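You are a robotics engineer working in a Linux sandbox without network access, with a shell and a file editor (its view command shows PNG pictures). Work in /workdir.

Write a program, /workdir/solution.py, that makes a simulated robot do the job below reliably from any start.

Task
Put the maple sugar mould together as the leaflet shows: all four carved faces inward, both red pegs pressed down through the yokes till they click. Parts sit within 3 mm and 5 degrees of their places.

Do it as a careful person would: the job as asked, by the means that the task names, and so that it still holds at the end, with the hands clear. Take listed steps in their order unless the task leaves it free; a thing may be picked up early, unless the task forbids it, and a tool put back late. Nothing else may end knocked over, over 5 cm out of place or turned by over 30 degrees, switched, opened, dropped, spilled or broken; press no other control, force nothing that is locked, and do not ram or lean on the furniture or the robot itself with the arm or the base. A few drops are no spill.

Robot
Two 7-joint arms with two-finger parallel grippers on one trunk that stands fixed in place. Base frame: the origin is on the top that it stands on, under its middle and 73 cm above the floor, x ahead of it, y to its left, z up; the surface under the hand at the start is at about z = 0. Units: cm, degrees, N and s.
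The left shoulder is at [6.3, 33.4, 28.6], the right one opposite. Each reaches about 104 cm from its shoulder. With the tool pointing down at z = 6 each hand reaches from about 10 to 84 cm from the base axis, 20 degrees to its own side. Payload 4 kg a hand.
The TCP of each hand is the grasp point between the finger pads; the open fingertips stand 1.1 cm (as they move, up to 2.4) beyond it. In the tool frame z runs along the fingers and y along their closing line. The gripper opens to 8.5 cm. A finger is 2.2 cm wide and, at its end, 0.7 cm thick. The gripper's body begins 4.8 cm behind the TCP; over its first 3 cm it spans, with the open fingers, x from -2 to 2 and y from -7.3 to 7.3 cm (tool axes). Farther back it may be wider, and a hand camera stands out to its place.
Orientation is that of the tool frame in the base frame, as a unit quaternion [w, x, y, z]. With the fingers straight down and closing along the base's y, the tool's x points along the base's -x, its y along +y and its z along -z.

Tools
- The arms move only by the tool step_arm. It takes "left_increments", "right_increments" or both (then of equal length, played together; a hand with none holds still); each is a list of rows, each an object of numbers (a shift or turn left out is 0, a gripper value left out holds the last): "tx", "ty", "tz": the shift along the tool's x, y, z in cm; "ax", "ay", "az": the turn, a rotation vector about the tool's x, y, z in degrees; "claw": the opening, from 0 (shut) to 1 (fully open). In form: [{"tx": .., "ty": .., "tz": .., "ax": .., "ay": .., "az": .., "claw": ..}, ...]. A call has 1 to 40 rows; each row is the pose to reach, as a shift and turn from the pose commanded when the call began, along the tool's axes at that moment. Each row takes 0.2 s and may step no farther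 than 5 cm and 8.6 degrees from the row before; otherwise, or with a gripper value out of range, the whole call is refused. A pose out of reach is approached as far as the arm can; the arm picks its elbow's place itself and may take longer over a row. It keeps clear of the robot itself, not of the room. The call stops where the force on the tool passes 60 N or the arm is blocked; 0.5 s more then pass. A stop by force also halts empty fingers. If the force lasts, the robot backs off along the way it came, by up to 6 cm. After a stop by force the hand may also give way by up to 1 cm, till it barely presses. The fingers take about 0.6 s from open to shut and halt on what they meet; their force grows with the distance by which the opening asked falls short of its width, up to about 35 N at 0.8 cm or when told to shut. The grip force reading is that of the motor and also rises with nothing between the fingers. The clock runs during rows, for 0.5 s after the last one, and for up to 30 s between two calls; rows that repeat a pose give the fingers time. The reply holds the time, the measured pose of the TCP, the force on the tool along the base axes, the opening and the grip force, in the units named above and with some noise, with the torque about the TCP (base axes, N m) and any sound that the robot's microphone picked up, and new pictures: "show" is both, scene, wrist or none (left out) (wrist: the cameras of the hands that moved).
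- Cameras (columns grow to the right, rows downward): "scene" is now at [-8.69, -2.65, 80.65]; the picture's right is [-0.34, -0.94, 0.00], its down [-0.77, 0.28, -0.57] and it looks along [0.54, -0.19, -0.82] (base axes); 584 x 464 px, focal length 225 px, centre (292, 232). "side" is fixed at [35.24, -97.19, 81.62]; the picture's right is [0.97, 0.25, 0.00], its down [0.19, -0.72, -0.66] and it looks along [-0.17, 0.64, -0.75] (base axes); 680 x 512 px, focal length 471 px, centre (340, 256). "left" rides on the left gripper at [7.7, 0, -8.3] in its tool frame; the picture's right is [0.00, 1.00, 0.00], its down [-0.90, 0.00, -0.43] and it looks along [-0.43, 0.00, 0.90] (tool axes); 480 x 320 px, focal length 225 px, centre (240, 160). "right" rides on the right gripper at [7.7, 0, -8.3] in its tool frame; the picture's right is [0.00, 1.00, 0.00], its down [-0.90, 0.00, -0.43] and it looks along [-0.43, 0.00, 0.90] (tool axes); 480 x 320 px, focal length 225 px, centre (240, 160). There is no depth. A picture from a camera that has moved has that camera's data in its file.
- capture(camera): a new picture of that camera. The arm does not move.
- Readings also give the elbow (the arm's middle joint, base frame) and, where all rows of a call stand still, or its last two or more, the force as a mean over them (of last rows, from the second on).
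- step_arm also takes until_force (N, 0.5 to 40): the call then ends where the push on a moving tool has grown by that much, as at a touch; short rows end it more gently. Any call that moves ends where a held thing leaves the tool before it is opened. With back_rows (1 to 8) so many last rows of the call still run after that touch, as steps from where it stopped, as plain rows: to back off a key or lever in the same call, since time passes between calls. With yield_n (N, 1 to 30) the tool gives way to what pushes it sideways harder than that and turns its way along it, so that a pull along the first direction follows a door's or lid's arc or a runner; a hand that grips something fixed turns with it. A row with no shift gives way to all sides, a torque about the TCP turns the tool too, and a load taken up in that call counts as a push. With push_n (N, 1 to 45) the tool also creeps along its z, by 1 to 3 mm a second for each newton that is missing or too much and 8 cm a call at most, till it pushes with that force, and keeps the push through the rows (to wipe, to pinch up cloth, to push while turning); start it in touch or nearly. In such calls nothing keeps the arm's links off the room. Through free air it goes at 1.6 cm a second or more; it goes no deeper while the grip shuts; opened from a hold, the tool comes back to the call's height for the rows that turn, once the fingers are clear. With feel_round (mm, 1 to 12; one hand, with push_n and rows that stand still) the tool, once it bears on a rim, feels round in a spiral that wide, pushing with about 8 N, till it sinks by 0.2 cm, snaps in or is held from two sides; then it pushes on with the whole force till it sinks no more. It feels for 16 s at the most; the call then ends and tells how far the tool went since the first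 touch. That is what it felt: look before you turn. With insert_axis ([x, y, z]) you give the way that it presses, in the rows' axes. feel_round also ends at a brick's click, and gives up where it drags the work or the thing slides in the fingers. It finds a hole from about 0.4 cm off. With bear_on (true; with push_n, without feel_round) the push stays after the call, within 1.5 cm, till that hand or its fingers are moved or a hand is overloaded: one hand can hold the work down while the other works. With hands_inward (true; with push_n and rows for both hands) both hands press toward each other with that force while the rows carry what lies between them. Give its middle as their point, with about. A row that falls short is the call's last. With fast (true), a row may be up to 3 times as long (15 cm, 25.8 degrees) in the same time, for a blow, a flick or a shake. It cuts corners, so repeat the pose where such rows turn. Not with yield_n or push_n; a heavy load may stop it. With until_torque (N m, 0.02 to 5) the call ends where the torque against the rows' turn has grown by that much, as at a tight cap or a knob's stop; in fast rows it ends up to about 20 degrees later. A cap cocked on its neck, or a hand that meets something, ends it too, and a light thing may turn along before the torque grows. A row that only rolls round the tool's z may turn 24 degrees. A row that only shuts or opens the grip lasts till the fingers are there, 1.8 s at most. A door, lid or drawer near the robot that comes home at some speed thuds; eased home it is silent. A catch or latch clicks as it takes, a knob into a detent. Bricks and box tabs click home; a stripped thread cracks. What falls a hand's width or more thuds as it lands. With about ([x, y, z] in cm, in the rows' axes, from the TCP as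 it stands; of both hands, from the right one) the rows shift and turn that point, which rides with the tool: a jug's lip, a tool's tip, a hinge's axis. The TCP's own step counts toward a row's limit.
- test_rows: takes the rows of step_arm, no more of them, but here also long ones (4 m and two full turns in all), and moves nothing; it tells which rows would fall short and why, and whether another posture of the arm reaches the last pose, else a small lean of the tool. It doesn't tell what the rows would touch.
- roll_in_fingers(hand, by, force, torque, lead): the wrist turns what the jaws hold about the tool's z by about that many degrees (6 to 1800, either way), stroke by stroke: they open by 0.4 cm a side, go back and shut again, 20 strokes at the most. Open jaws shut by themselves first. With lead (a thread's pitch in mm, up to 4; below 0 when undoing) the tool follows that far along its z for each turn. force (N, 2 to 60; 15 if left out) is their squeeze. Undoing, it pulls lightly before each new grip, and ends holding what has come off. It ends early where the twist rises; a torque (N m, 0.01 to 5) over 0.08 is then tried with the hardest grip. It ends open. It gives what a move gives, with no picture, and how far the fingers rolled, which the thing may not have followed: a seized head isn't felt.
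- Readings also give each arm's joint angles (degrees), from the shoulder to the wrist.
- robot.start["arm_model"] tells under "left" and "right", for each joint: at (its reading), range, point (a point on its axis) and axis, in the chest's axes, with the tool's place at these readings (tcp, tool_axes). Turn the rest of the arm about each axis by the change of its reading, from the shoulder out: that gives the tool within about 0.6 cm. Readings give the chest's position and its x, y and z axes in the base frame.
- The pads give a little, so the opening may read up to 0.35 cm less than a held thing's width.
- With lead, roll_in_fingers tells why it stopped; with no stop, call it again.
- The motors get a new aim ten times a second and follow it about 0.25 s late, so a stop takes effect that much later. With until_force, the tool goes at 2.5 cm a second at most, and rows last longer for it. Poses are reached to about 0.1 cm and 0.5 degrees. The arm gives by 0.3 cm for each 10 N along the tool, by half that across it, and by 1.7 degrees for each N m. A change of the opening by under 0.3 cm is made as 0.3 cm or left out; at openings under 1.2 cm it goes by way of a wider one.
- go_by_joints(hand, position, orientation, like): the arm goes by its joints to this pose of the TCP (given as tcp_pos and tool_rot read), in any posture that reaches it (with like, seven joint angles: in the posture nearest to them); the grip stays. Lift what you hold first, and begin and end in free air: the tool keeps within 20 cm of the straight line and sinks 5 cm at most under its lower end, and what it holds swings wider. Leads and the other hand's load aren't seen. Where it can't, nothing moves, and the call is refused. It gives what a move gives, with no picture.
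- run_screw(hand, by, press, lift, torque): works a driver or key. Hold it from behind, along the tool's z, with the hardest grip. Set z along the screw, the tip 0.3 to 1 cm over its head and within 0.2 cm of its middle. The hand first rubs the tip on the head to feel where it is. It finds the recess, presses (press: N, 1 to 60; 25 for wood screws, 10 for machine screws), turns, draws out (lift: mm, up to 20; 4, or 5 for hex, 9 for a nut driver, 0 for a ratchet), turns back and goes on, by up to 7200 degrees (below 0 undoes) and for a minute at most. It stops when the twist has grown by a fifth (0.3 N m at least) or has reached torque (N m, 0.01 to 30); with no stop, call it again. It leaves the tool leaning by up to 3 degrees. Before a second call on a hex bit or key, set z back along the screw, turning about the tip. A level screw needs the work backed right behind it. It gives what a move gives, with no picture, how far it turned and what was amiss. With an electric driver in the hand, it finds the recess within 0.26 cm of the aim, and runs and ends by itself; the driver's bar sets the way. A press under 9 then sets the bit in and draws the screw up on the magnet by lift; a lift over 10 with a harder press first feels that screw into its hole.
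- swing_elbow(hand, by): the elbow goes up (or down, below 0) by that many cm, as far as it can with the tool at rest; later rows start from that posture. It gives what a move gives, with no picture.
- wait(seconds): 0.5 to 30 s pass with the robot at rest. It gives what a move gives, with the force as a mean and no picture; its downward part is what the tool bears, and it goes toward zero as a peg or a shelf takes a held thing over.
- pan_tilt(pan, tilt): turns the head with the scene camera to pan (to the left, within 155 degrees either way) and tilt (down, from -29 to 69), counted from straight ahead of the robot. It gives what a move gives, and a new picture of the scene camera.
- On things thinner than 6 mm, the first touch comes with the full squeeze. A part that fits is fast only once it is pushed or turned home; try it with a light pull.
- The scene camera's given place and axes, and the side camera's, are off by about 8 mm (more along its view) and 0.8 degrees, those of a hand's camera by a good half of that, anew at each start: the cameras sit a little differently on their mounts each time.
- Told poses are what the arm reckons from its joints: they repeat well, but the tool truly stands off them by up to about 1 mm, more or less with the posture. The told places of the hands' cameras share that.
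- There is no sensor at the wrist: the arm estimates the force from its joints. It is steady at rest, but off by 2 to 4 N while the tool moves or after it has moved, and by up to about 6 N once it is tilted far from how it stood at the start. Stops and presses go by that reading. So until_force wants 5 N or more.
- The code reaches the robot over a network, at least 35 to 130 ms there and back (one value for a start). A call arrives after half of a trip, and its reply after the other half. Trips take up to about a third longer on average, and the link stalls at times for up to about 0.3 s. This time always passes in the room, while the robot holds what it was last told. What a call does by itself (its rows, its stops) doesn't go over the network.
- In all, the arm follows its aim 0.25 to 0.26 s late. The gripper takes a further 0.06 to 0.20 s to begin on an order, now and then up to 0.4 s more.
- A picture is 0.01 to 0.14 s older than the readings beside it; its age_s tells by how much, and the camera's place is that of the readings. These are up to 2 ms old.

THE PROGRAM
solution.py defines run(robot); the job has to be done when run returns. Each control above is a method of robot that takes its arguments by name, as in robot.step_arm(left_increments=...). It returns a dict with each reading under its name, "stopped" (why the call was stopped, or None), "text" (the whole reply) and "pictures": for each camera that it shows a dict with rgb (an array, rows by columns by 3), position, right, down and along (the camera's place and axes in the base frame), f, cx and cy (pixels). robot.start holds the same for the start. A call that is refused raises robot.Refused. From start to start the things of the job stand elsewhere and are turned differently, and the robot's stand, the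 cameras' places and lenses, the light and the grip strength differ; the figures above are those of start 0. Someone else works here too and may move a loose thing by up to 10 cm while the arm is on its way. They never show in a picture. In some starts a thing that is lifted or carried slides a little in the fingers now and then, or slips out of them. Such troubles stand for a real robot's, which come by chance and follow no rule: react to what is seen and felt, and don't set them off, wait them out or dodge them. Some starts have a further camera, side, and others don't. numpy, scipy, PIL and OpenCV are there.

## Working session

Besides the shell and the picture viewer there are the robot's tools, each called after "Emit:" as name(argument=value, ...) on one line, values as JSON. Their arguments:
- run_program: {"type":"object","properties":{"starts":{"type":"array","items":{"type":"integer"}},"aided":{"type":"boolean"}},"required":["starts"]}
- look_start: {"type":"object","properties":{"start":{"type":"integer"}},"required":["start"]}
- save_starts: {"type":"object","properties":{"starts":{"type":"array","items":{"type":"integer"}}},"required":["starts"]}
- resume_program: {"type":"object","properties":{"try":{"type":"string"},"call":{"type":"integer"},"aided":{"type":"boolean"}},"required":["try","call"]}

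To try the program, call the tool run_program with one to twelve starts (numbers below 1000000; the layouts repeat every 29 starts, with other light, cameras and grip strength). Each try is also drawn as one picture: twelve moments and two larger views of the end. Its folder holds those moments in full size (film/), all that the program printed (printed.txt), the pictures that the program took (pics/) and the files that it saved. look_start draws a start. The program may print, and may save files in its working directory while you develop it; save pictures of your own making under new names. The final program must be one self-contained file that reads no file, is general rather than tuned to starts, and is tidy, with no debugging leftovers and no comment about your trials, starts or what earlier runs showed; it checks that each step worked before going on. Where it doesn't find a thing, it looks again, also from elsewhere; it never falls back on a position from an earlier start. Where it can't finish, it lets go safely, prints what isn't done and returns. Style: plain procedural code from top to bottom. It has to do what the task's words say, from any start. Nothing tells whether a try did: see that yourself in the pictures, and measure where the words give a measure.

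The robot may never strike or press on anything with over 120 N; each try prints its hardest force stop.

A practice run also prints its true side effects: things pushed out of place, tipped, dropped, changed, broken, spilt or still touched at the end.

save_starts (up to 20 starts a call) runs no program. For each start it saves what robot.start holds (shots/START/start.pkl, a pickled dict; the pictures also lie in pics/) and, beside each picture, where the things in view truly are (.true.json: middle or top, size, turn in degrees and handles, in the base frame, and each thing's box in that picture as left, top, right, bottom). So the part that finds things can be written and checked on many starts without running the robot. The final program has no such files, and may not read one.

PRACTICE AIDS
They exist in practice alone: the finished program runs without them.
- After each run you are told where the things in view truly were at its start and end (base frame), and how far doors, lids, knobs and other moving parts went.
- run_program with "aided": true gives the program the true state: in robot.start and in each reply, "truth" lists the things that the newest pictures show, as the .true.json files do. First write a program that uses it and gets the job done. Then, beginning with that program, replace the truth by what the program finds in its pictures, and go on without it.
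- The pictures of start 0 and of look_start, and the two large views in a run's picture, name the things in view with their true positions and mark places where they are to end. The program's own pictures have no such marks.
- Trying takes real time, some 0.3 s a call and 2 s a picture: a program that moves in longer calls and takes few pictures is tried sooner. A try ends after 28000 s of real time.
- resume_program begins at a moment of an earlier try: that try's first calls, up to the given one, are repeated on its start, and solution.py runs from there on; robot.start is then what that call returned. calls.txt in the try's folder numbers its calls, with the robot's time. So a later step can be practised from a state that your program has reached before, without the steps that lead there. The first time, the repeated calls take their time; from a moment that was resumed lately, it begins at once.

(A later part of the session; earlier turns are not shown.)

```bash
cd /workdir && cat src/1_head.py src/2_shapes.py; cat /tmp/q10.py
```

```text
"""Puts the maple sugar mould together: sides, ends, yokes and pegs, in the leaflet's order.

Lengths are in cm and angles in degrees. A pose is a 4 x 4 matrix in the base frame.
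Everything is found with the two hand cameras, by fitting the edges of known shapes.
"""
import functools
import itertools

import cv2
import numpy as np
from scipy import fft, ndimage
from scipy.spatial import cKDTree
from scipy.spatial.transform import Rotation

HANDS = ("left", "right")
STATE = {}


# ---------------------------------------------------------------- poses

def pose(shift=(0, 0, 0), turn=(0, 0, 0)):
    """A pose from a shift and a rotation vector."""
    frame = np.eye(4)
    frame[:3, :3] = Rotation.from_rotvec(turn, degrees=True).as_matrix()
    frame[:3, 3] = shift
    return frame


def twist(frame):
    """The shift and the rotation vector of a pose, as six numbers."""
    return np.r_[frame[:3, 3], Rotation.from_matrix(frame[:3, :3]).as_rotvec(degrees=True)]


def inverse(frame):
    return np.linalg.inv(frame)


def apply(frame, points):
    return np.asarray(points, float) @ frame[:3, :3].T + frame[:3, 3]


def raised(frame, height):
    return pose((0, 0, height)) @ frame


def gap(first, second):
    """How far two poses are apart: distance and angle."""
    change = twist(inverse(first) @ second)
    return np.linalg.norm(change[:3]), np.linalg.norm(change[3:])


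def pointing_down(place, yaw, tilt=0.0):
    """A tool pose with the camera looking toward yaw and the fingers tilted that way."""
    return pose(place, (0, 0, yaw)) @ pose(turn=(0, 180 - tilt, 0))


def heading(way):
    return np.degrees(np.arctan2(way[1], way[0]))


def grid(*axes):
    return np.array(list(itertools.product(*axes)), float)


def unit(vectors):
    return vectors / np.maximum(np.linalg.norm(vectors, axis=-1, keepdims=True), 1e-9)


# ---------------------------------------------------------------- shapes
# Each shape stands on its own z = 0. Carved faces look along their own -y.

def box(x, y, z):
    """A convex solid is a list of planes: outward normal and distance."""
    return np.c_[np.r_[np.eye(3), -np.eye(3)], [x[1], y[1], z[1], -x[0], -y[0], -z[0]]]


def loop(corners):
    corners = [tuple(corner) for corner in corners]
    return list(zip(corners, corners[1:] + corners[:1]))


def oblong(x, y, z):
    return loop([(x[0], y[0], z), (x[1], y[0], z), (x[1], y[1], z), (x[0], y[1], z)])


def around(count):
    angles = np.arange(count) * 2 * np.pi / count
    return np.c_[np.cos(angles), np.sin(angles), np.zeros(count)]


def ring(centre, radius):
    count = 16 if radius < 0.5 else 40
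    return loop(centre + around(count) * radius * (1 + 3.3 / count ** 2))


def cone(low, high, low_radius, high_radius):
    slope = (high_radius - low_radius) / (high - low)
    walls = np.c_[around(12)[:, :2], np.full(12, -slope), np.full(12, 0.96 * (low_radius - slope * low))]
    return np.r_[walls, [[0, 0, 1, high], [0, 0, -1, -low]]]


def is_hidden(points, origin, solids):
    """Tells for each point whether a solid stands between it and an eye at this origin."""
    height = np.einsum("nk,spk->nsp", points, solids[..., :3]) - solids[..., 3] + 0.02
    climb = np.einsum("nk,spk->nsp", origin - points, solids[..., :3]) + 1e-9
    share = -height / climb
    return (np.where(climb < 0, share, 0).max(axis=2) < np.where(climb > 0, share, 1).min(axis=2)).any(axis=1)


def is_inside(points, solids, depth=0.0):
    return (np.einsum("nk,spk->nsp", points, solids[..., :3]) < solids[..., 3] - depth).all(axis=2).any(axis=1)


def along_edges(edges, spacing):
    """Points on edges, with each one's direction and the number of its edge."""
    points, ways, numbers = [], [], []
    for number, (first, second) in enumerate(np.array(edges, float)):
        count = max(1, int(np.linalg.norm(second - first) / spacing))
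        points.append(first + np.arange(1, count + 1)[:, None] / (count + 1) * (second - first))
        ways.append(np.tile(unit(second - first), (count, 1)))
        numbers.append(np.full(count, number))
    return np.concatenate(points), np.concatenate(ways), np.concatenate(numbers)


def shape(size, edges, solids, cones=(), bulk=None, spacing=0.2):
    size = np.array(size, float)
    solids = list(solids) + [cone(*numbers) for numbers in cones]
    planes = max(map(len, solids))
    solids = np.array([np.resize(solid, (planes, 4)) for solid in solids])
    body = grid(*(np.linspace(-1, 1, int(length / 1.2) + 2) * length / 2 for length in size)) + [0, 0, size[2] / 2]
    skin = along_edges(edges, 1.0)[0]
    return {"size": size, "edges": along_edges(edges, spacing), "solids": solids, "cones": cones,
            "skin": np.r_[skin, body[is_inside(body, solids, -0.01)]],
            "bulk": bulk or [(pose((0, 0, size[2] / 2)), size / 2, 0)]}


def base_shape():
    edges = oblong((-11, 11), (-5.5, 5.5), 2.2) + oblong((-11, 11), (-5.5, 5.5), 0)
    solids = [box((-11, 11), (-5.5, 5.5), (0, 1.4)), box((-11, 11), (-2.6, 2.6), (0, 2.2))]
    for s in (1, -1):
        edges += ring((7.5 * s, 0, 2.2), 0.44)
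        edges += oblong((-10.05, 10.05), (2.6 * s, 4.2 * s), 2.2) + oblong((-10.05, 10.05), (2.6 * s, 4.2 * s), 1.4)
        solids += [box((-11, 11), sorted((4.2 * s, 5.5 * s)), (0, 2.2)),
                   box(sorted((10.05 * s, 11 * s)), (-5.5, 5.5), (0, 2.2))]
    return shape((22, 11, 2.2), edges, solids, spacing=0.3)


def side_shape():
    half_top = [(6.45, 0.75), (6.45, -0.75), (5.75, -0.75), (5.75, -0.25), (4.25, -0.25), (4.25, -0.75)]
    edges = loop([(x, y, 6.6) for x, y in half_top] + [(-x, y, 6.6) for x, y in half_top[::-1]])
    edges += oblong((-10, 10), (-0.75, 0.75), 0)
    solids = [box((-4.25, 4.25), (-0.75, 0.75), (0, 6.6)), box((-6.45, 6.45), (-0.25, 0.75), (0, 6.6))]
    for s in (1, -1):
        edges += oblong((8.55 * s, 10 * s), (-0.75, 0.75), 6.6) + oblong((6.45 * s, 8.55 * s), (-0.75, 0.75), 5.6)
        edges += [((x * s, y, low), (x * s, y, 6.6))
                  for x, low in ((10, 0.3), (8.55, 5.6), (6.45, 5.6)) for y in (0.75, -0.75)]
        edges += [((x * s, -0.75, 0.3), (x * s, -0.75, 6.6)) for x in (4.25, 5.75)]
        solids += [box(sorted((a * s, b * s)), (-0.75, 0.75), (0, top))
                   for a, b, top in ((5.75, 6.45, 6.6), (5.75, 10, 5.6), (8.55, 10, 6.6))]
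    return shape((20, 1.5, 6.6), edges, solids)


def end_shape():
    corners = [(-3.1, 0), (-3.1, 5.8), (-1.4, 7.8), (1.4, 7.8), (3.1, 5.8), (3.1, 0)]
    edges = [edge for y in (0.7, -0.7) for edge in loop([(x, y, z) for x, z in corners])]
    edges += [((x, -0.7, z), (x, 0.7, z)) for x, z in corners]
    slope = unit(np.array([2.0, 0, 1.7]))
    slopes = [[s * slope[0], 0, slope[2], slope @ (3.1, 0, 5.8)] for s in (1, -1)]
    return shape((6.2, 1.4, 7.8), edges, [np.r_[box((-3.1, 3.1), (-0.7, 0.7), (0, 7.8)), slopes]],
                 bulk=[(pose((0, 0, top / 2)), np.array([x, 0.7, top / 2]), 0)
                       for x, top in ((3.1, 6.1), (2.7, 6.7), (2.2, 7.3), (1.7, 7.8))])


def yoke_shape():
    half = [(5.6, 3), (5.6, 0), (4.2, 0), (4.2, 1), (2.6, 1), (2.6, 0)]
    corners = half + [(-x, z) for x, z in half[::-1]]
    edges = [edge for y in (1, -1) for edge in loop([(x, y, z) for x, z in corners])]
    edges += [((x, -1, z), (x, 1, z)) for x, z in corners] + ring((0, 0, 3), 0.44) + ring((0, 0, 0), 0.44)
    solids = [box(x, (-1, 1), (low, 3))
              for x, low in (((-5.6, 5.6), 1), ((-2.6, 2.6), 0), ((4.2, 5.6), 0), ((-5.6, -4.2), 0))]
    return shape((11.2, 2, 3), edges, solids)


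def peg_shape():
    edges = ring((0, 0, 9.5), 0.7) + ring((0, 0, 9.2), 1.0) + ring((0, 0, 7.7), 1.0) + ring((0, 0, 0.12), 0.27)
    bulk = [(pose((0, 0, 8.6)), np.array([0, 0, 0.9]), 1.0), (pose((0, 0, 3.85)), np.array([0, 0, 3.85]), 0.4)]
    return shape((2, 2, 9.5), edges, [], [(0.35, 7.7, 0.4, 0.4), (7.7, 9.2, 1.0, 1.0)], bulk)


def block_shape():
    edges = oblong((-4.5, 4.5), (-2.2, 2.2), 3.2) + oblong((-4.5, 4.5), (-2.2, 2.2), 0)
    edges += [((x, y, 0), (x, y, 3.2)) for x in (-4.5, 4.5) for y in (-2.2, 2.2)]
    return shape((9, 4.4, 3.2), edges, [box((-4.5, 4.5), (-2.2, 2.2), (0, 3.2))], spacing=0.3)


def vessel_shape(height, foot, rim, spout=0.0):
    bulk = [(pose((0, 0, height * (low + high) / 2)), np.array([0, 0, height * (high - low) / 2]),
             foot + (rim - foot) * high + more) for low, high, more in ((0, 0.3, 0), (0.3, 0.7, 0), (0.7, 1, spout))]
    edges = ring((0, 0, height), rim) + ring((0, 0, 0), foot)
    return shape((2 * rim, 2 * rim, height), edges, [], [(0, height, foot, rim)], bulk, 0.5)


def leaflet_shape():
    """A sheet that faces its own -y and leans back on a stand; its dark plan of the mould helps to find it."""
    lean, length = pose((0, -9.6, 0.2), (-30, 0, 0)), 30.3
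    edges = loop(apply(lean, [(-21, 0, 0), (21, 0, 0), (21, 0, length), (-21, 0, length)]))
    edges += 3 * loop(apply(lean, [(5.8, 0, 3.1), (19.5, 0, 3.1), (19.5, 0, 10.2), (5.8, 0, 10.2)]))
    front = -lean[:3, 1]
    wedge = np.r_[box((-21, 21), (-9.6, 5.6), (-1, 26.5)), [[*front, front @ lean[:3, 3]]]]
    bulk = [(lean @ pose((0, 5, length / 2)), np.array([21, 5, length / 2]), 0),
            (pose((0, 5, 10)), np.array([21.0, 5, 10]), 0)]
    return shape((42, 19.3, 26.5), edges, [wedge], bulk=bulk, spacing=1.0)


SHAPES = {"base": base_shape(), "side": side_shape(), "end": end_shape(), "yoke": yoke_shape(),
          "peg": peg_shape(), "block": block_shape(), "tumbler": vessel_shape(10.5, 2.7, 3.6),
          "pitcher": vessel_shape(19, 5.0, 6.2, 1.5), "leaflet": leaflet_shape()}


def farthest(kind, first, second):
    """How far a point of a shape moves at the most between two poses."""
    skin = SHAPES[kind]["skin"]
    return np.linalg.norm(apply(first, skin) - apply(second, skin), axis=1).max()


# A peg: the height of its head's middle, its shaft's width, and how high it stands in its place till it is pressed.
HEAD, SHAFT, PROUD = 8.6, 0.8, 0.6

# Where the parts belong, in the base's own frame and in the order of the work.
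PLACES = {"side": [pose((0, 3.4, 1.4)), pose((0, -3.4, 1.4), (0, 0, 180))],
          "end": [pose((5, 0, 2.2), (0, 0, -90)), pose((-5, 0, 2.2), (0, 0, 90))],
          "yoke": [pose((x, 0, 6), (0, 0, 90)) for x in (7.5, -7.5)],
          "peg": [pose((x, 0, 1.3)) for x in (7.5, -7.5)]}

import re,glob,collections,numpy as np
C=collections.Counter()
for f in sorted(glob.glob('/workdir/runs/0*/log.txt')):
    if int(f.split('/')[-2][:3])<17: continue
    kind=None; seq=[]; out=[]; n=0
    L=open(f).read().split('\n')
    for i,l in enumerate(L):
        m=re.search(r'\] plan (\w+) .* (mould|stage) ',l)
        if m:
            if seq: out.append((kind,seq))
            kind=m[1]; seq=[]; felt=False
        if ' last ' in l: last=l.split('last')[1]; felt=False
        if ' felt ' in l: felt=True
        m=re.search(r'\] down (\d+) \[(.*?)\] (\S+)',l)
        if m and kind=='yoke':
            t=np.array(m[2].split(),float); mo=re.findall(r'\(\(?([\d.]+)\)?, (\d+)\)',L[i-1])
            seq.append((int(m[1]),'F' if felt else '-',round(float(m[3]),2),round(t[4],1),[float(a) for a,b in mo[1:3]],len(mo)-5))
    if seq: out.append((kind,seq))
    for k,s in out:
        C[(s[0][5],len(s),s[0][1])]+=1
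        if len(s)>1: print(f.split('/')[-2],'yoke#',s[0][5],[x[1:5] for x in s])
print(sorted(C.items()))
```

```bash
cd /workdir && cat src/3_arm.py
```

```text
# ---------------------------------------------------------------- the arms' geometry

UPPER_ARM, FOREARM, WRIST_TO_TCP, COLUMN = 42.08, 31.44, 30.95, 4.9
FULL_OPENING = 8.5
SWIVELS = np.arange(-70, 71, 10.0)
# About how far a degree of each joint moves the hand or its load.
LEVERS = np.array([1.0, 1.2, 0.7, 0.9, 0.5, 0.55, 0.2])


def read_arm_models(start):
    origin, axes = np.array(start["chest position"], float), np.array(start["chest axes"], float)
    STATE["arm"] = {}
    for hand in HANDS:
        model = start["arm_model"][hand]
        points = np.array(model["point"]) @ axes + origin
        ways = unit(np.array(model["axis"]) @ axes)
        STATE["arm"][hand] = {
            "at": np.array(model["at"]), "range": np.array(model["range"]), "points": points, "axes": ways,
            "crosses": np.cross(np.eye(3), ways[:, None]), "tcp": np.array(model["tcp"]) @ axes + origin,
            "tool": Rotation.from_matrix((np.array(model["tool_axes"]) @ axes).T).as_matrix(),
            "shoulder": np.r_[points[0, :2], points[1, 2]]}


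def forward(hand, postures):
    """Tool poses, joint places and joint axes for rows of joint angles."""
    arm = STATE["arm"][hand]
    angles = np.radians(np.atleast_2d(postures) - arm["at"])[:, :, None, None]
    count = len(angles)
    turn, shift = np.tile(np.eye(3), (count, 1, 1)), np.zeros((count, 3))
    places, axes = np.empty((count, 7, 3)), np.empty((count, 7, 3))
    turns = np.eye(3) + np.sin(angles) * arm["crosses"] + (1 - np.cos(angles)) * (arm["crosses"] @ arm["crosses"])
    for j in range(7):
        places[:, j] = turn @ arm["points"][j] + shift
        axes[:, j] = turn @ arm["axes"][j]
        turn = turn @ turns[:, j]
        shift = places[:, j] - turn @ arm["points"][j]
    tools = np.tile(np.eye(4), (count, 1, 1))
    tools[:, :3, :3], tools[:, :3, 3] = turn @ arm["tool"], turn @ arm["tcp"] + shift
    return tools, places, axes


def follow(hand, postures, tool, rounds=4):
    """Moves the joints as little as they can to reach a tool pose; also tells which postures got there."""
    postures = np.atleast_2d(postures)
    for _ in range(rounds):
        tools, places, axes = forward(hand, postures)
        turn = Rotation.from_matrix(tool[:3, :3] @ tools[:, :3, :3].transpose(0, 2, 1)).as_rotvec()
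        miss = np.c_[tool[:3, 3] - tools[:, :3, 3], 20 * turn]
        lever = np.concatenate([np.cross(axes, tools[:, None, :3, 3] - places), 20 * axes], 2)
        change = lever @ np.linalg.solve(lever.transpose(0, 2, 1) @ lever + 0.05 * np.eye(6), miss[..., None])
        postures = postures + np.degrees(change[..., 0])
    return postures, np.linalg.norm(miss, axis=1) < 0.1


def joint_room(hand, postures):
    """Degrees left to each joint's nearer end."""
    ends = STATE["arm"][hand]["range"]
    return np.minimum(postures - ends[:, 0], ends[:, 1] - postures)


def within_range(hand, postures):
    return (joint_room(hand, postures) > [8, 8, 8, 3.5, 8, 4, 8]).all(axis=-1)


def postures_for(hand, tool):
    """Joint angles that reach a tool pose, for a fan of elbow places."""
    mirror = np.diag([1.0, 1.0 if hand == "left" else -1.0, 1.0])
    wrist = mirror @ (tool[:3, 3] - WRIST_TO_TCP * tool[:3, 2] - STATE["arm"][hand]["shoulder"])
    reach = np.linalg.norm(wrist)
    if not 24 < reach < UPPER_ARM + FOREARM - 1:
        return np.zeros((0, 7))
    line = wrist / reach
    along = (UPPER_ARM ** 2 - FOREARM ** 2 + reach ** 2) / (2 * reach)
    up = unit(np.array([0, 0, 1.0]) - line * line[2])
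    swivel = np.radians(SWIVELS)[:, None]
    elbow = along * line + np.sqrt(UPPER_ARM ** 2 - along ** 2) * (
        np.cos(swivel) * up + np.sin(swivel) * np.cross(line, up))
    q1, q2 = np.arctan2(elbow[:, 1], elbow[:, 0]), np.arccos(elbow[:, 2] / UPPER_ARM)
    q1, q2 = np.r_[q1, q1 + np.pi], np.r_[q2, -q2]
    upper = Rotation.from_euler("ZY", np.c_[q1, q2])
    fore = upper.inv().apply(np.tile(unit(wrist - elbow), (2, 1)))
    q3, q4 = np.arctan2(fore[:, 1], fore[:, 0]), np.arccos(fore[:, 2])
    rest = (upper * Rotation.from_euler("ZY", np.c_[q3, q4])).inv().as_matrix() \
        @ mirror @ tool[:3, :3] @ mirror @ np.diag([-1.0, -1.0, 1.0])
    q5, q6 = np.arctan2(rest[:, 1, 2], rest[:, 0, 2]), np.arccos(np.clip(rest[:, 2, 2], -1, 1))
    q7 = np.arctan2(rest[:, 2, 1], -rest[:, 2, 0])
    postures, reached = follow(hand, np.degrees(np.c_[-q1, q2, q3, q4, q5, q6, q7]), tool)
    postures = (postures + 180) % 360 - 180
    return postures[reached & within_range(hand, postures)]


def strain(hand, postures):
    """A cost that grows as a posture twists, stretches or nears the joints' ends."""
    near = np.maximum(0, [25, 20, 25, 9, 25, 14, 25] - joint_room(hand, postures))
    return (near ** 2 @ [0.2, 0.2, 0.2, 2, 0.2, 0.6, 0.2] + 0.3 * np.abs(postures[:, 2]) + 0.2 * np.abs(postures[:, 4])
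            + np.maximum(0, np.abs(postures[:, 0]) - 100) + np.maximum(0, 40 - postures[:, 3])
            + np.maximum(0, 25 - postures[:, 5]))


def fingertip(opening):
    """How far the fingertips stand beyond the TCP."""
    return np.sqrt(5.7 ** 2 - (opening / 2 - 0.6) ** 2) - 3.3


def hand_balls(opening):
    """The gripper and wrist as balls (x, y, z, radius) in the tool frame."""
    half, tip = opening / 2, fingertip(opening)
    finger = [grid((-1.1, 0, 1.1), (half, half + 0.7), [tip], [0]),
              grid((-1.1, 0, 1.1), (half, half + 1.3), tip - np.array([0.7, 1.6, 2.6, 3.6]), [0])]
    knuckle = [np.interp(opening, (0, 3.4, 8.5), way) for way in ((4.8, 5.6, 6.1), (-6.0, -6.8, -8.3))]
    for y, z in np.linspace((half + 1.8, tip - 4.9), knuckle, 4):
        finger.append(grid((-0.7, 0.7), [y], [z], [1.3]))
    finger = np.concatenate(finger)
    return np.concatenate([
        finger, finger * [1, -1, 1, 1], grid([0], (-2.2, 0, 2.2), (-6.8, -8.5), [2.1]),
        grid([0], [0], (-12, -15, -18, -21, -24), [4.0]), grid([0], [0], (-28, -31), [5.2]),
        grid([-4.0], [0], (-9.5, -11), [2.1]), [[8.3, 0, -9.7, 2.4], [5.5, 0, -11.3, 1.2]],
        grid([6.5], (-2.7, 0, 2.7), [-14.8], [2.1])])


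def arm_balls(places):
    """Centres of balls along the upper arm and the forearm."""
    share = np.linspace(0, 1, 8)[1:, None]
    return np.concatenate([places[:, None, a] + share * (places[:, None, b] - places[:, None, a])
                           for a, b in ((1, 3), (3, 5))], 1)


# ---------------------------------------------------------------- keeping clear

def rod(first, second, radius):
    """An obstacle is a pose, half sizes and a radius that rounds it about its z."""
    first, second = np.array(first, float), np.array(second, float)
    frame = pose((first + second) / 2)
    frame[:3, :3] = Rotation.align_vectors([second - first], [[0, 0, 1]])[0].as_matrix()
    return frame, np.array([0, 0, np.linalg.norm(second - first) / 2]), radius


def fixed_robot():
    """The mast with its foot, bracket and head, and the arms' columns."""
    found = [rod((0, 0, 0), (0, 0, 8), 5.0), (pose((-2.2, 0, 9)), np.array([7.0, 0.3, 2.0]), 2.8),
             rod((0, 0, 10), (-16, 0, 75), 2.2), rod((-13, 0, 68), (-13, 0, 92), 9.0)]
    for hand in HANDS:
        x, y, z = STATE["arm"][hand]["shoulder"]
        found += [rod((x, y, 0), (x, y, z - 8), COLUMN), rod((x, y, z - 8), (x, y, z + 5), 6.3)]
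    return found


def other_hand(hand):
    return HANDS[hand == "left"]


def robot_obstacles(hand, posture=None):
    """What of the robot this hand must keep clear of, with the other arm as it is now or in a given posture."""
    other = other_hand(hand)
    tools, places, _ = forward(other, joints(other) if posture is None else posture)
    elbow, wrist = places[0, 3], places[0, 5]
    found = fixed_robot() + [rod(places[0, 1], elbow + 5 * unit(elbow - places[0, 1]), 6.5),
                             rod(elbow, wrist + 5 * unit(wrist - elbow), 6.5),
                             rod(*apply(tools[0], [(0, 0, -36), (0, 0, -17)]), 6.5),
                             rod(*apply(tools[0], [(2, 0, -17), (2, 0, 2.5)]), 9.5)]
    return [(frame, half + [0, 0, 0.5], radius + 0.5) for frame, half, radius in found]


def thing_obstacles(skip=()):
    found = []
    for thing in STATE["things"]:
        if not thing["hand"] and not any(thing is other for other in skip):
            found += [(thing["pose"] @ frame, half, radius) for frame, half, radius in SHAPES[thing["kind"]]["bulk"]]
    return found


def distance_to(obstacles, points):
    nearest = np.full(points.shape[:-1], 99.0)
    for frame, half, radius in obstacles:
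        out = np.abs((points - frame[:3, 3]) @ frame[:3, :3]) - half
        flat = np.hypot(np.maximum(out[..., 0], 0), np.maximum(out[..., 1], 0)) \
            + np.minimum(np.maximum(out[..., 0], out[..., 1]), 0) - radius
        nearest = np.minimum(nearest, np.hypot(np.maximum(flat, 0), np.maximum(out[..., 2], 0))
                             + np.minimum(np.maximum(flat, out[..., 2]), 0))
    return nearest


def tool_clearance(tools, balls, obstacles):
    """The least distance from balls that ride on the tool to the obstacles, for each tool pose."""
    tools = np.reshape(tools, (-1, 4, 4))
    points = balls[:, :3] @ tools[:, :3, :3].transpose(0, 2, 1) + tools[:, None, :3, 3]
    return (distance_to(obstacles, points) - balls[:, 3]).min(axis=1)


def surroundings():
    """The table, and the bounds that keep the arms off the walls ahead and to the left."""
    slab = np.array([200.0, 200.0, 50.0])
    return [(pose((0, 0, -50)), slab, 0), (pose((258, 0, 50)), slab, 0), (pose((0, 268, 50)), slab, 0)]


def all_obstacles(hand):
    return robot_obstacles(hand) + thing_obstacles() + surroundings()


def arm_clearance(hand, postures, balls, obstacles):
    """The least distance of the arm's links from the obstacles, and of the hand from its own upper arm."""
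    tools, places, _ = forward(hand, postures)
    centres = arm_balls(places)
    links = (distance_to(obstacles, centres[:, 2:]) - 5.2).min(axis=1)
    low = balls[balls[:, 2] > -22]
    points = low[:, :3] @ tools[:, :3, :3].transpose(0, 2, 1) + tools[:, None, :3, 3]
    way = (places[:, 3] - places[:, 1])[:, None]
    points = points - places[:, None, 1]
    share = np.clip((points * way).sum(axis=2, keepdims=True) / UPPER_ARM ** 2, 0, 1)
    own = (np.linalg.norm(points - share * way, axis=2) - low[:, 3] - 5.5).min(axis=1)
    return np.minimum(links, own)


def carried_balls(hand, opening=None):
    """The hand as it is now, with what it holds."""
    balls = hand_balls(width(hand) if opening is None else opening)
    for thing in STATE["things"]:
        if thing["hand"] == hand:
            balls = np.r_[balls, load_balls(thing["kind"], thing["held"])]
    return balls


def load_balls(kind, held):
    skin = apply(held, SHAPES[kind]["skin"])
    return np.c_[skin, np.zeros(len(skin))]


def clearance(hand, postures, balls, obstacles):
    return np.minimum(tool_clearance(forward(hand, postures)[0], balls, obstacles),
                      arm_clearance(hand, postures, balls, obstacles))


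# ---------------------------------------------------------------- moving

def call(control, **arguments):
    """Runs one of the robot's controls and keeps its readings."""
    reply = getattr(STATE["robot"], control)(**arguments)
    if "left_tcp_pos" in reply:
        STATE["reading"] = reply
    return reply


def joints(hand):
    return np.array(STATE["reading"][hand + "_joint angles"], float)


def width(hand):
    return STATE["reading"][hand + "_width"]


def tool_pose(hand):
    frame = pose(STATE["reading"][hand + "_tcp_pos"])
    frame[:3, :3] = Rotation.from_quat(np.roll(STATE["reading"][hand + "_tool_rot"], -1)).as_matrix()
    return frame


def rows_through(hand, targets, stride=3.0, turn=6.0):
    """Rows that lead in straight lines through tool poses."""
    rows, origin = [], inverse(tool_pose(hand))
    last = np.eye(4)
    for target in targets:
        target = origin @ target
        change = twist(inverse(last) @ target)
        count = int(np.ceil(max(np.linalg.norm(change[:3]) / stride, np.linalg.norm(change[3:]) / turn, 1)))
        for share in np.arange(1, count + 1) / count:
            numbers = twist(last @ pose(change[:3] * share, change[3:] * share))
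            rows.append(dict(zip(("tx", "ty", "tz", "ax", "ay", "az"), map(float, numbers))))
        last = target
    return rows


def step(hand, rows, **options):
    return call("step_arm", **{hand + "_increments": rows}, **options)


def move(hand, *targets, stride=3.0, turn=6.0, **options):
    """Moves the tool in straight lines; tells whether it went all the way without a stop."""
    rows = rows_through(hand, targets, stride, turn)
    if len(rows) > 40:
        return move(hand, *targets, stride=min(stride * 1.3, 4.9), turn=min(turn * 1.3, 8.5), **options)
    reply = step(hand, rows, **options)
    return not reply["stopped"] and "out of reach" not in reply["text"]


def set_opening(hand, opening):
    step(hand, [{"claw": float(np.clip(opening / FULL_OPENING, 0, 1))}] * 2)


def joint_line(first, second):
    return np.linspace(first, second, int(np.abs(second - first) @ LEVERS / 2.5) + 2)


def route(hand, goal):
    """Postures that lead to the goal along straight lines of the joints; empty if there is no way.

    Two trees of such lines grow from the start and from the goal till they meet.
    """
    balls, obstacles, ends = carried_balls(hand), all_obstacles(hand), np.array([joints(hand), goal])
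    room = clearance(hand, ends, balls, obstacles)

    def advance(first, second):
        line = joint_line(first, second)
        needed = np.minimum(2.5, (room - 0.3 + 0.05 * np.abs(line[:, None] - ends).max(axis=2)).min(axis=1))
        blocked = np.flatnonzero(clearance(hand, line, balls, obstacles) < needed)
        return (line[max(blocked[0] - 2, 0)], False) if len(blocked) else (second, True)

    if advance(*ends)[1]:
        return [goal]
    random = STATE["random"]
    aims = ends[0] + np.clip(random.normal(0.6, 0.7, (2500, 1)), 0, 1) * (goal - ends[0])
    aims += random.normal(size=(2500, 7)) * [30, 20, 20, 25, 20, 25, 40] * random.uniform(0.2, 1.2, (2500, 1))
    aims = aims[within_range(hand, aims) & (forward(hand, aims)[0][:, 2, 2] < -0.3)]
    trees = [[[end]] for end in ends]
    for number, aim in enumerate(aims[clearance(hand, aims, balls, obstacles) > 4][:500]):
        for tree in trees[::(-1) ** number]:
            branch = min(tree, key=lambda branch: np.linalg.norm(branch[-1] - aim))
            aim, arrived = advance(branch[-1], aim)
            tree.append(branch + [aim])
        if arrived:
            stops, kept = trees[0][-1] + trees[1][-1][-2::-1], [0]
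            while kept[-1] < len(stops) - 1:
                kept.append(next(k for k in range(len(stops) - 1, 0, -1)
                                 if k == kept[-1] + 1 or advance(stops[kept[-1]], stops[k])[1]))
            return [stops[k] for k in kept[1:]]
    return []


def legs(hand, first, second):
    """Cuts up a line of the joints till no piece bulges or sags so far that the robot would seek a way of its own."""
    path = forward(hand, joint_line(first, second))[0][:, :3, 3]
    off = path - np.linspace(path[0], path[-1], len(path))
    if np.linalg.norm(off, axis=1).max() < 11 and off[:, 2].min() > -3:
        return [second]
    return legs(hand, first, (first + second) / 2) + legs(hand, (first + second) / 2, second)


def go_by_joints(hand, posture, splits=2):
    """One straight line of the joints; if the robot refuses it, it is tried in halves."""
    tool = forward(hand, posture)[0][0]
    try:
        return not call("go_by_joints", hand=hand, position=tool[:3, 3].tolist(), like=posture.tolist(),
                        orientation=np.roll(Rotation.from_matrix(tool[:3, :3]).as_quat(), 1).tolist())["stopped"]
    except STATE["robot"].Refused:
        if not splits:
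            return None
    return go_by_joints(hand, (joints(hand) + posture) / 2, splits - 1) and go_by_joints(hand, posture, splits - 1)


def travel(hand, goal):
    """Takes the arm to a posture. Gives True if it got there, False if it was stopped, None if there is no way."""
    arrived, stops = None, [joints(hand)] + route(hand, goal)
    for stop in [leg for pair in itertools.pairwise(stops) for leg in legs(hand, *pair)]:
        arrived = go_by_joints(hand, stop)
        if not arrived:
            break
    return arrived


def ranked_postures(hand, tool, margin=2.0):
    """Clear postures for a tool pose, the easiest first."""
    postures = postures_for(hand, tool)
    if len(postures):
        postures = postures[clearance(hand, postures, carried_balls(hand), all_obstacles(hand)) > margin]
    return postures[np.argsort(strain(hand, postures) + 0.08 * np.abs(postures - joints(hand)).sum(axis=1))]


def go_to(hand, tool):
    return any(travel(hand, posture) for posture in ranked_postures(hand, tool)[:3])
```

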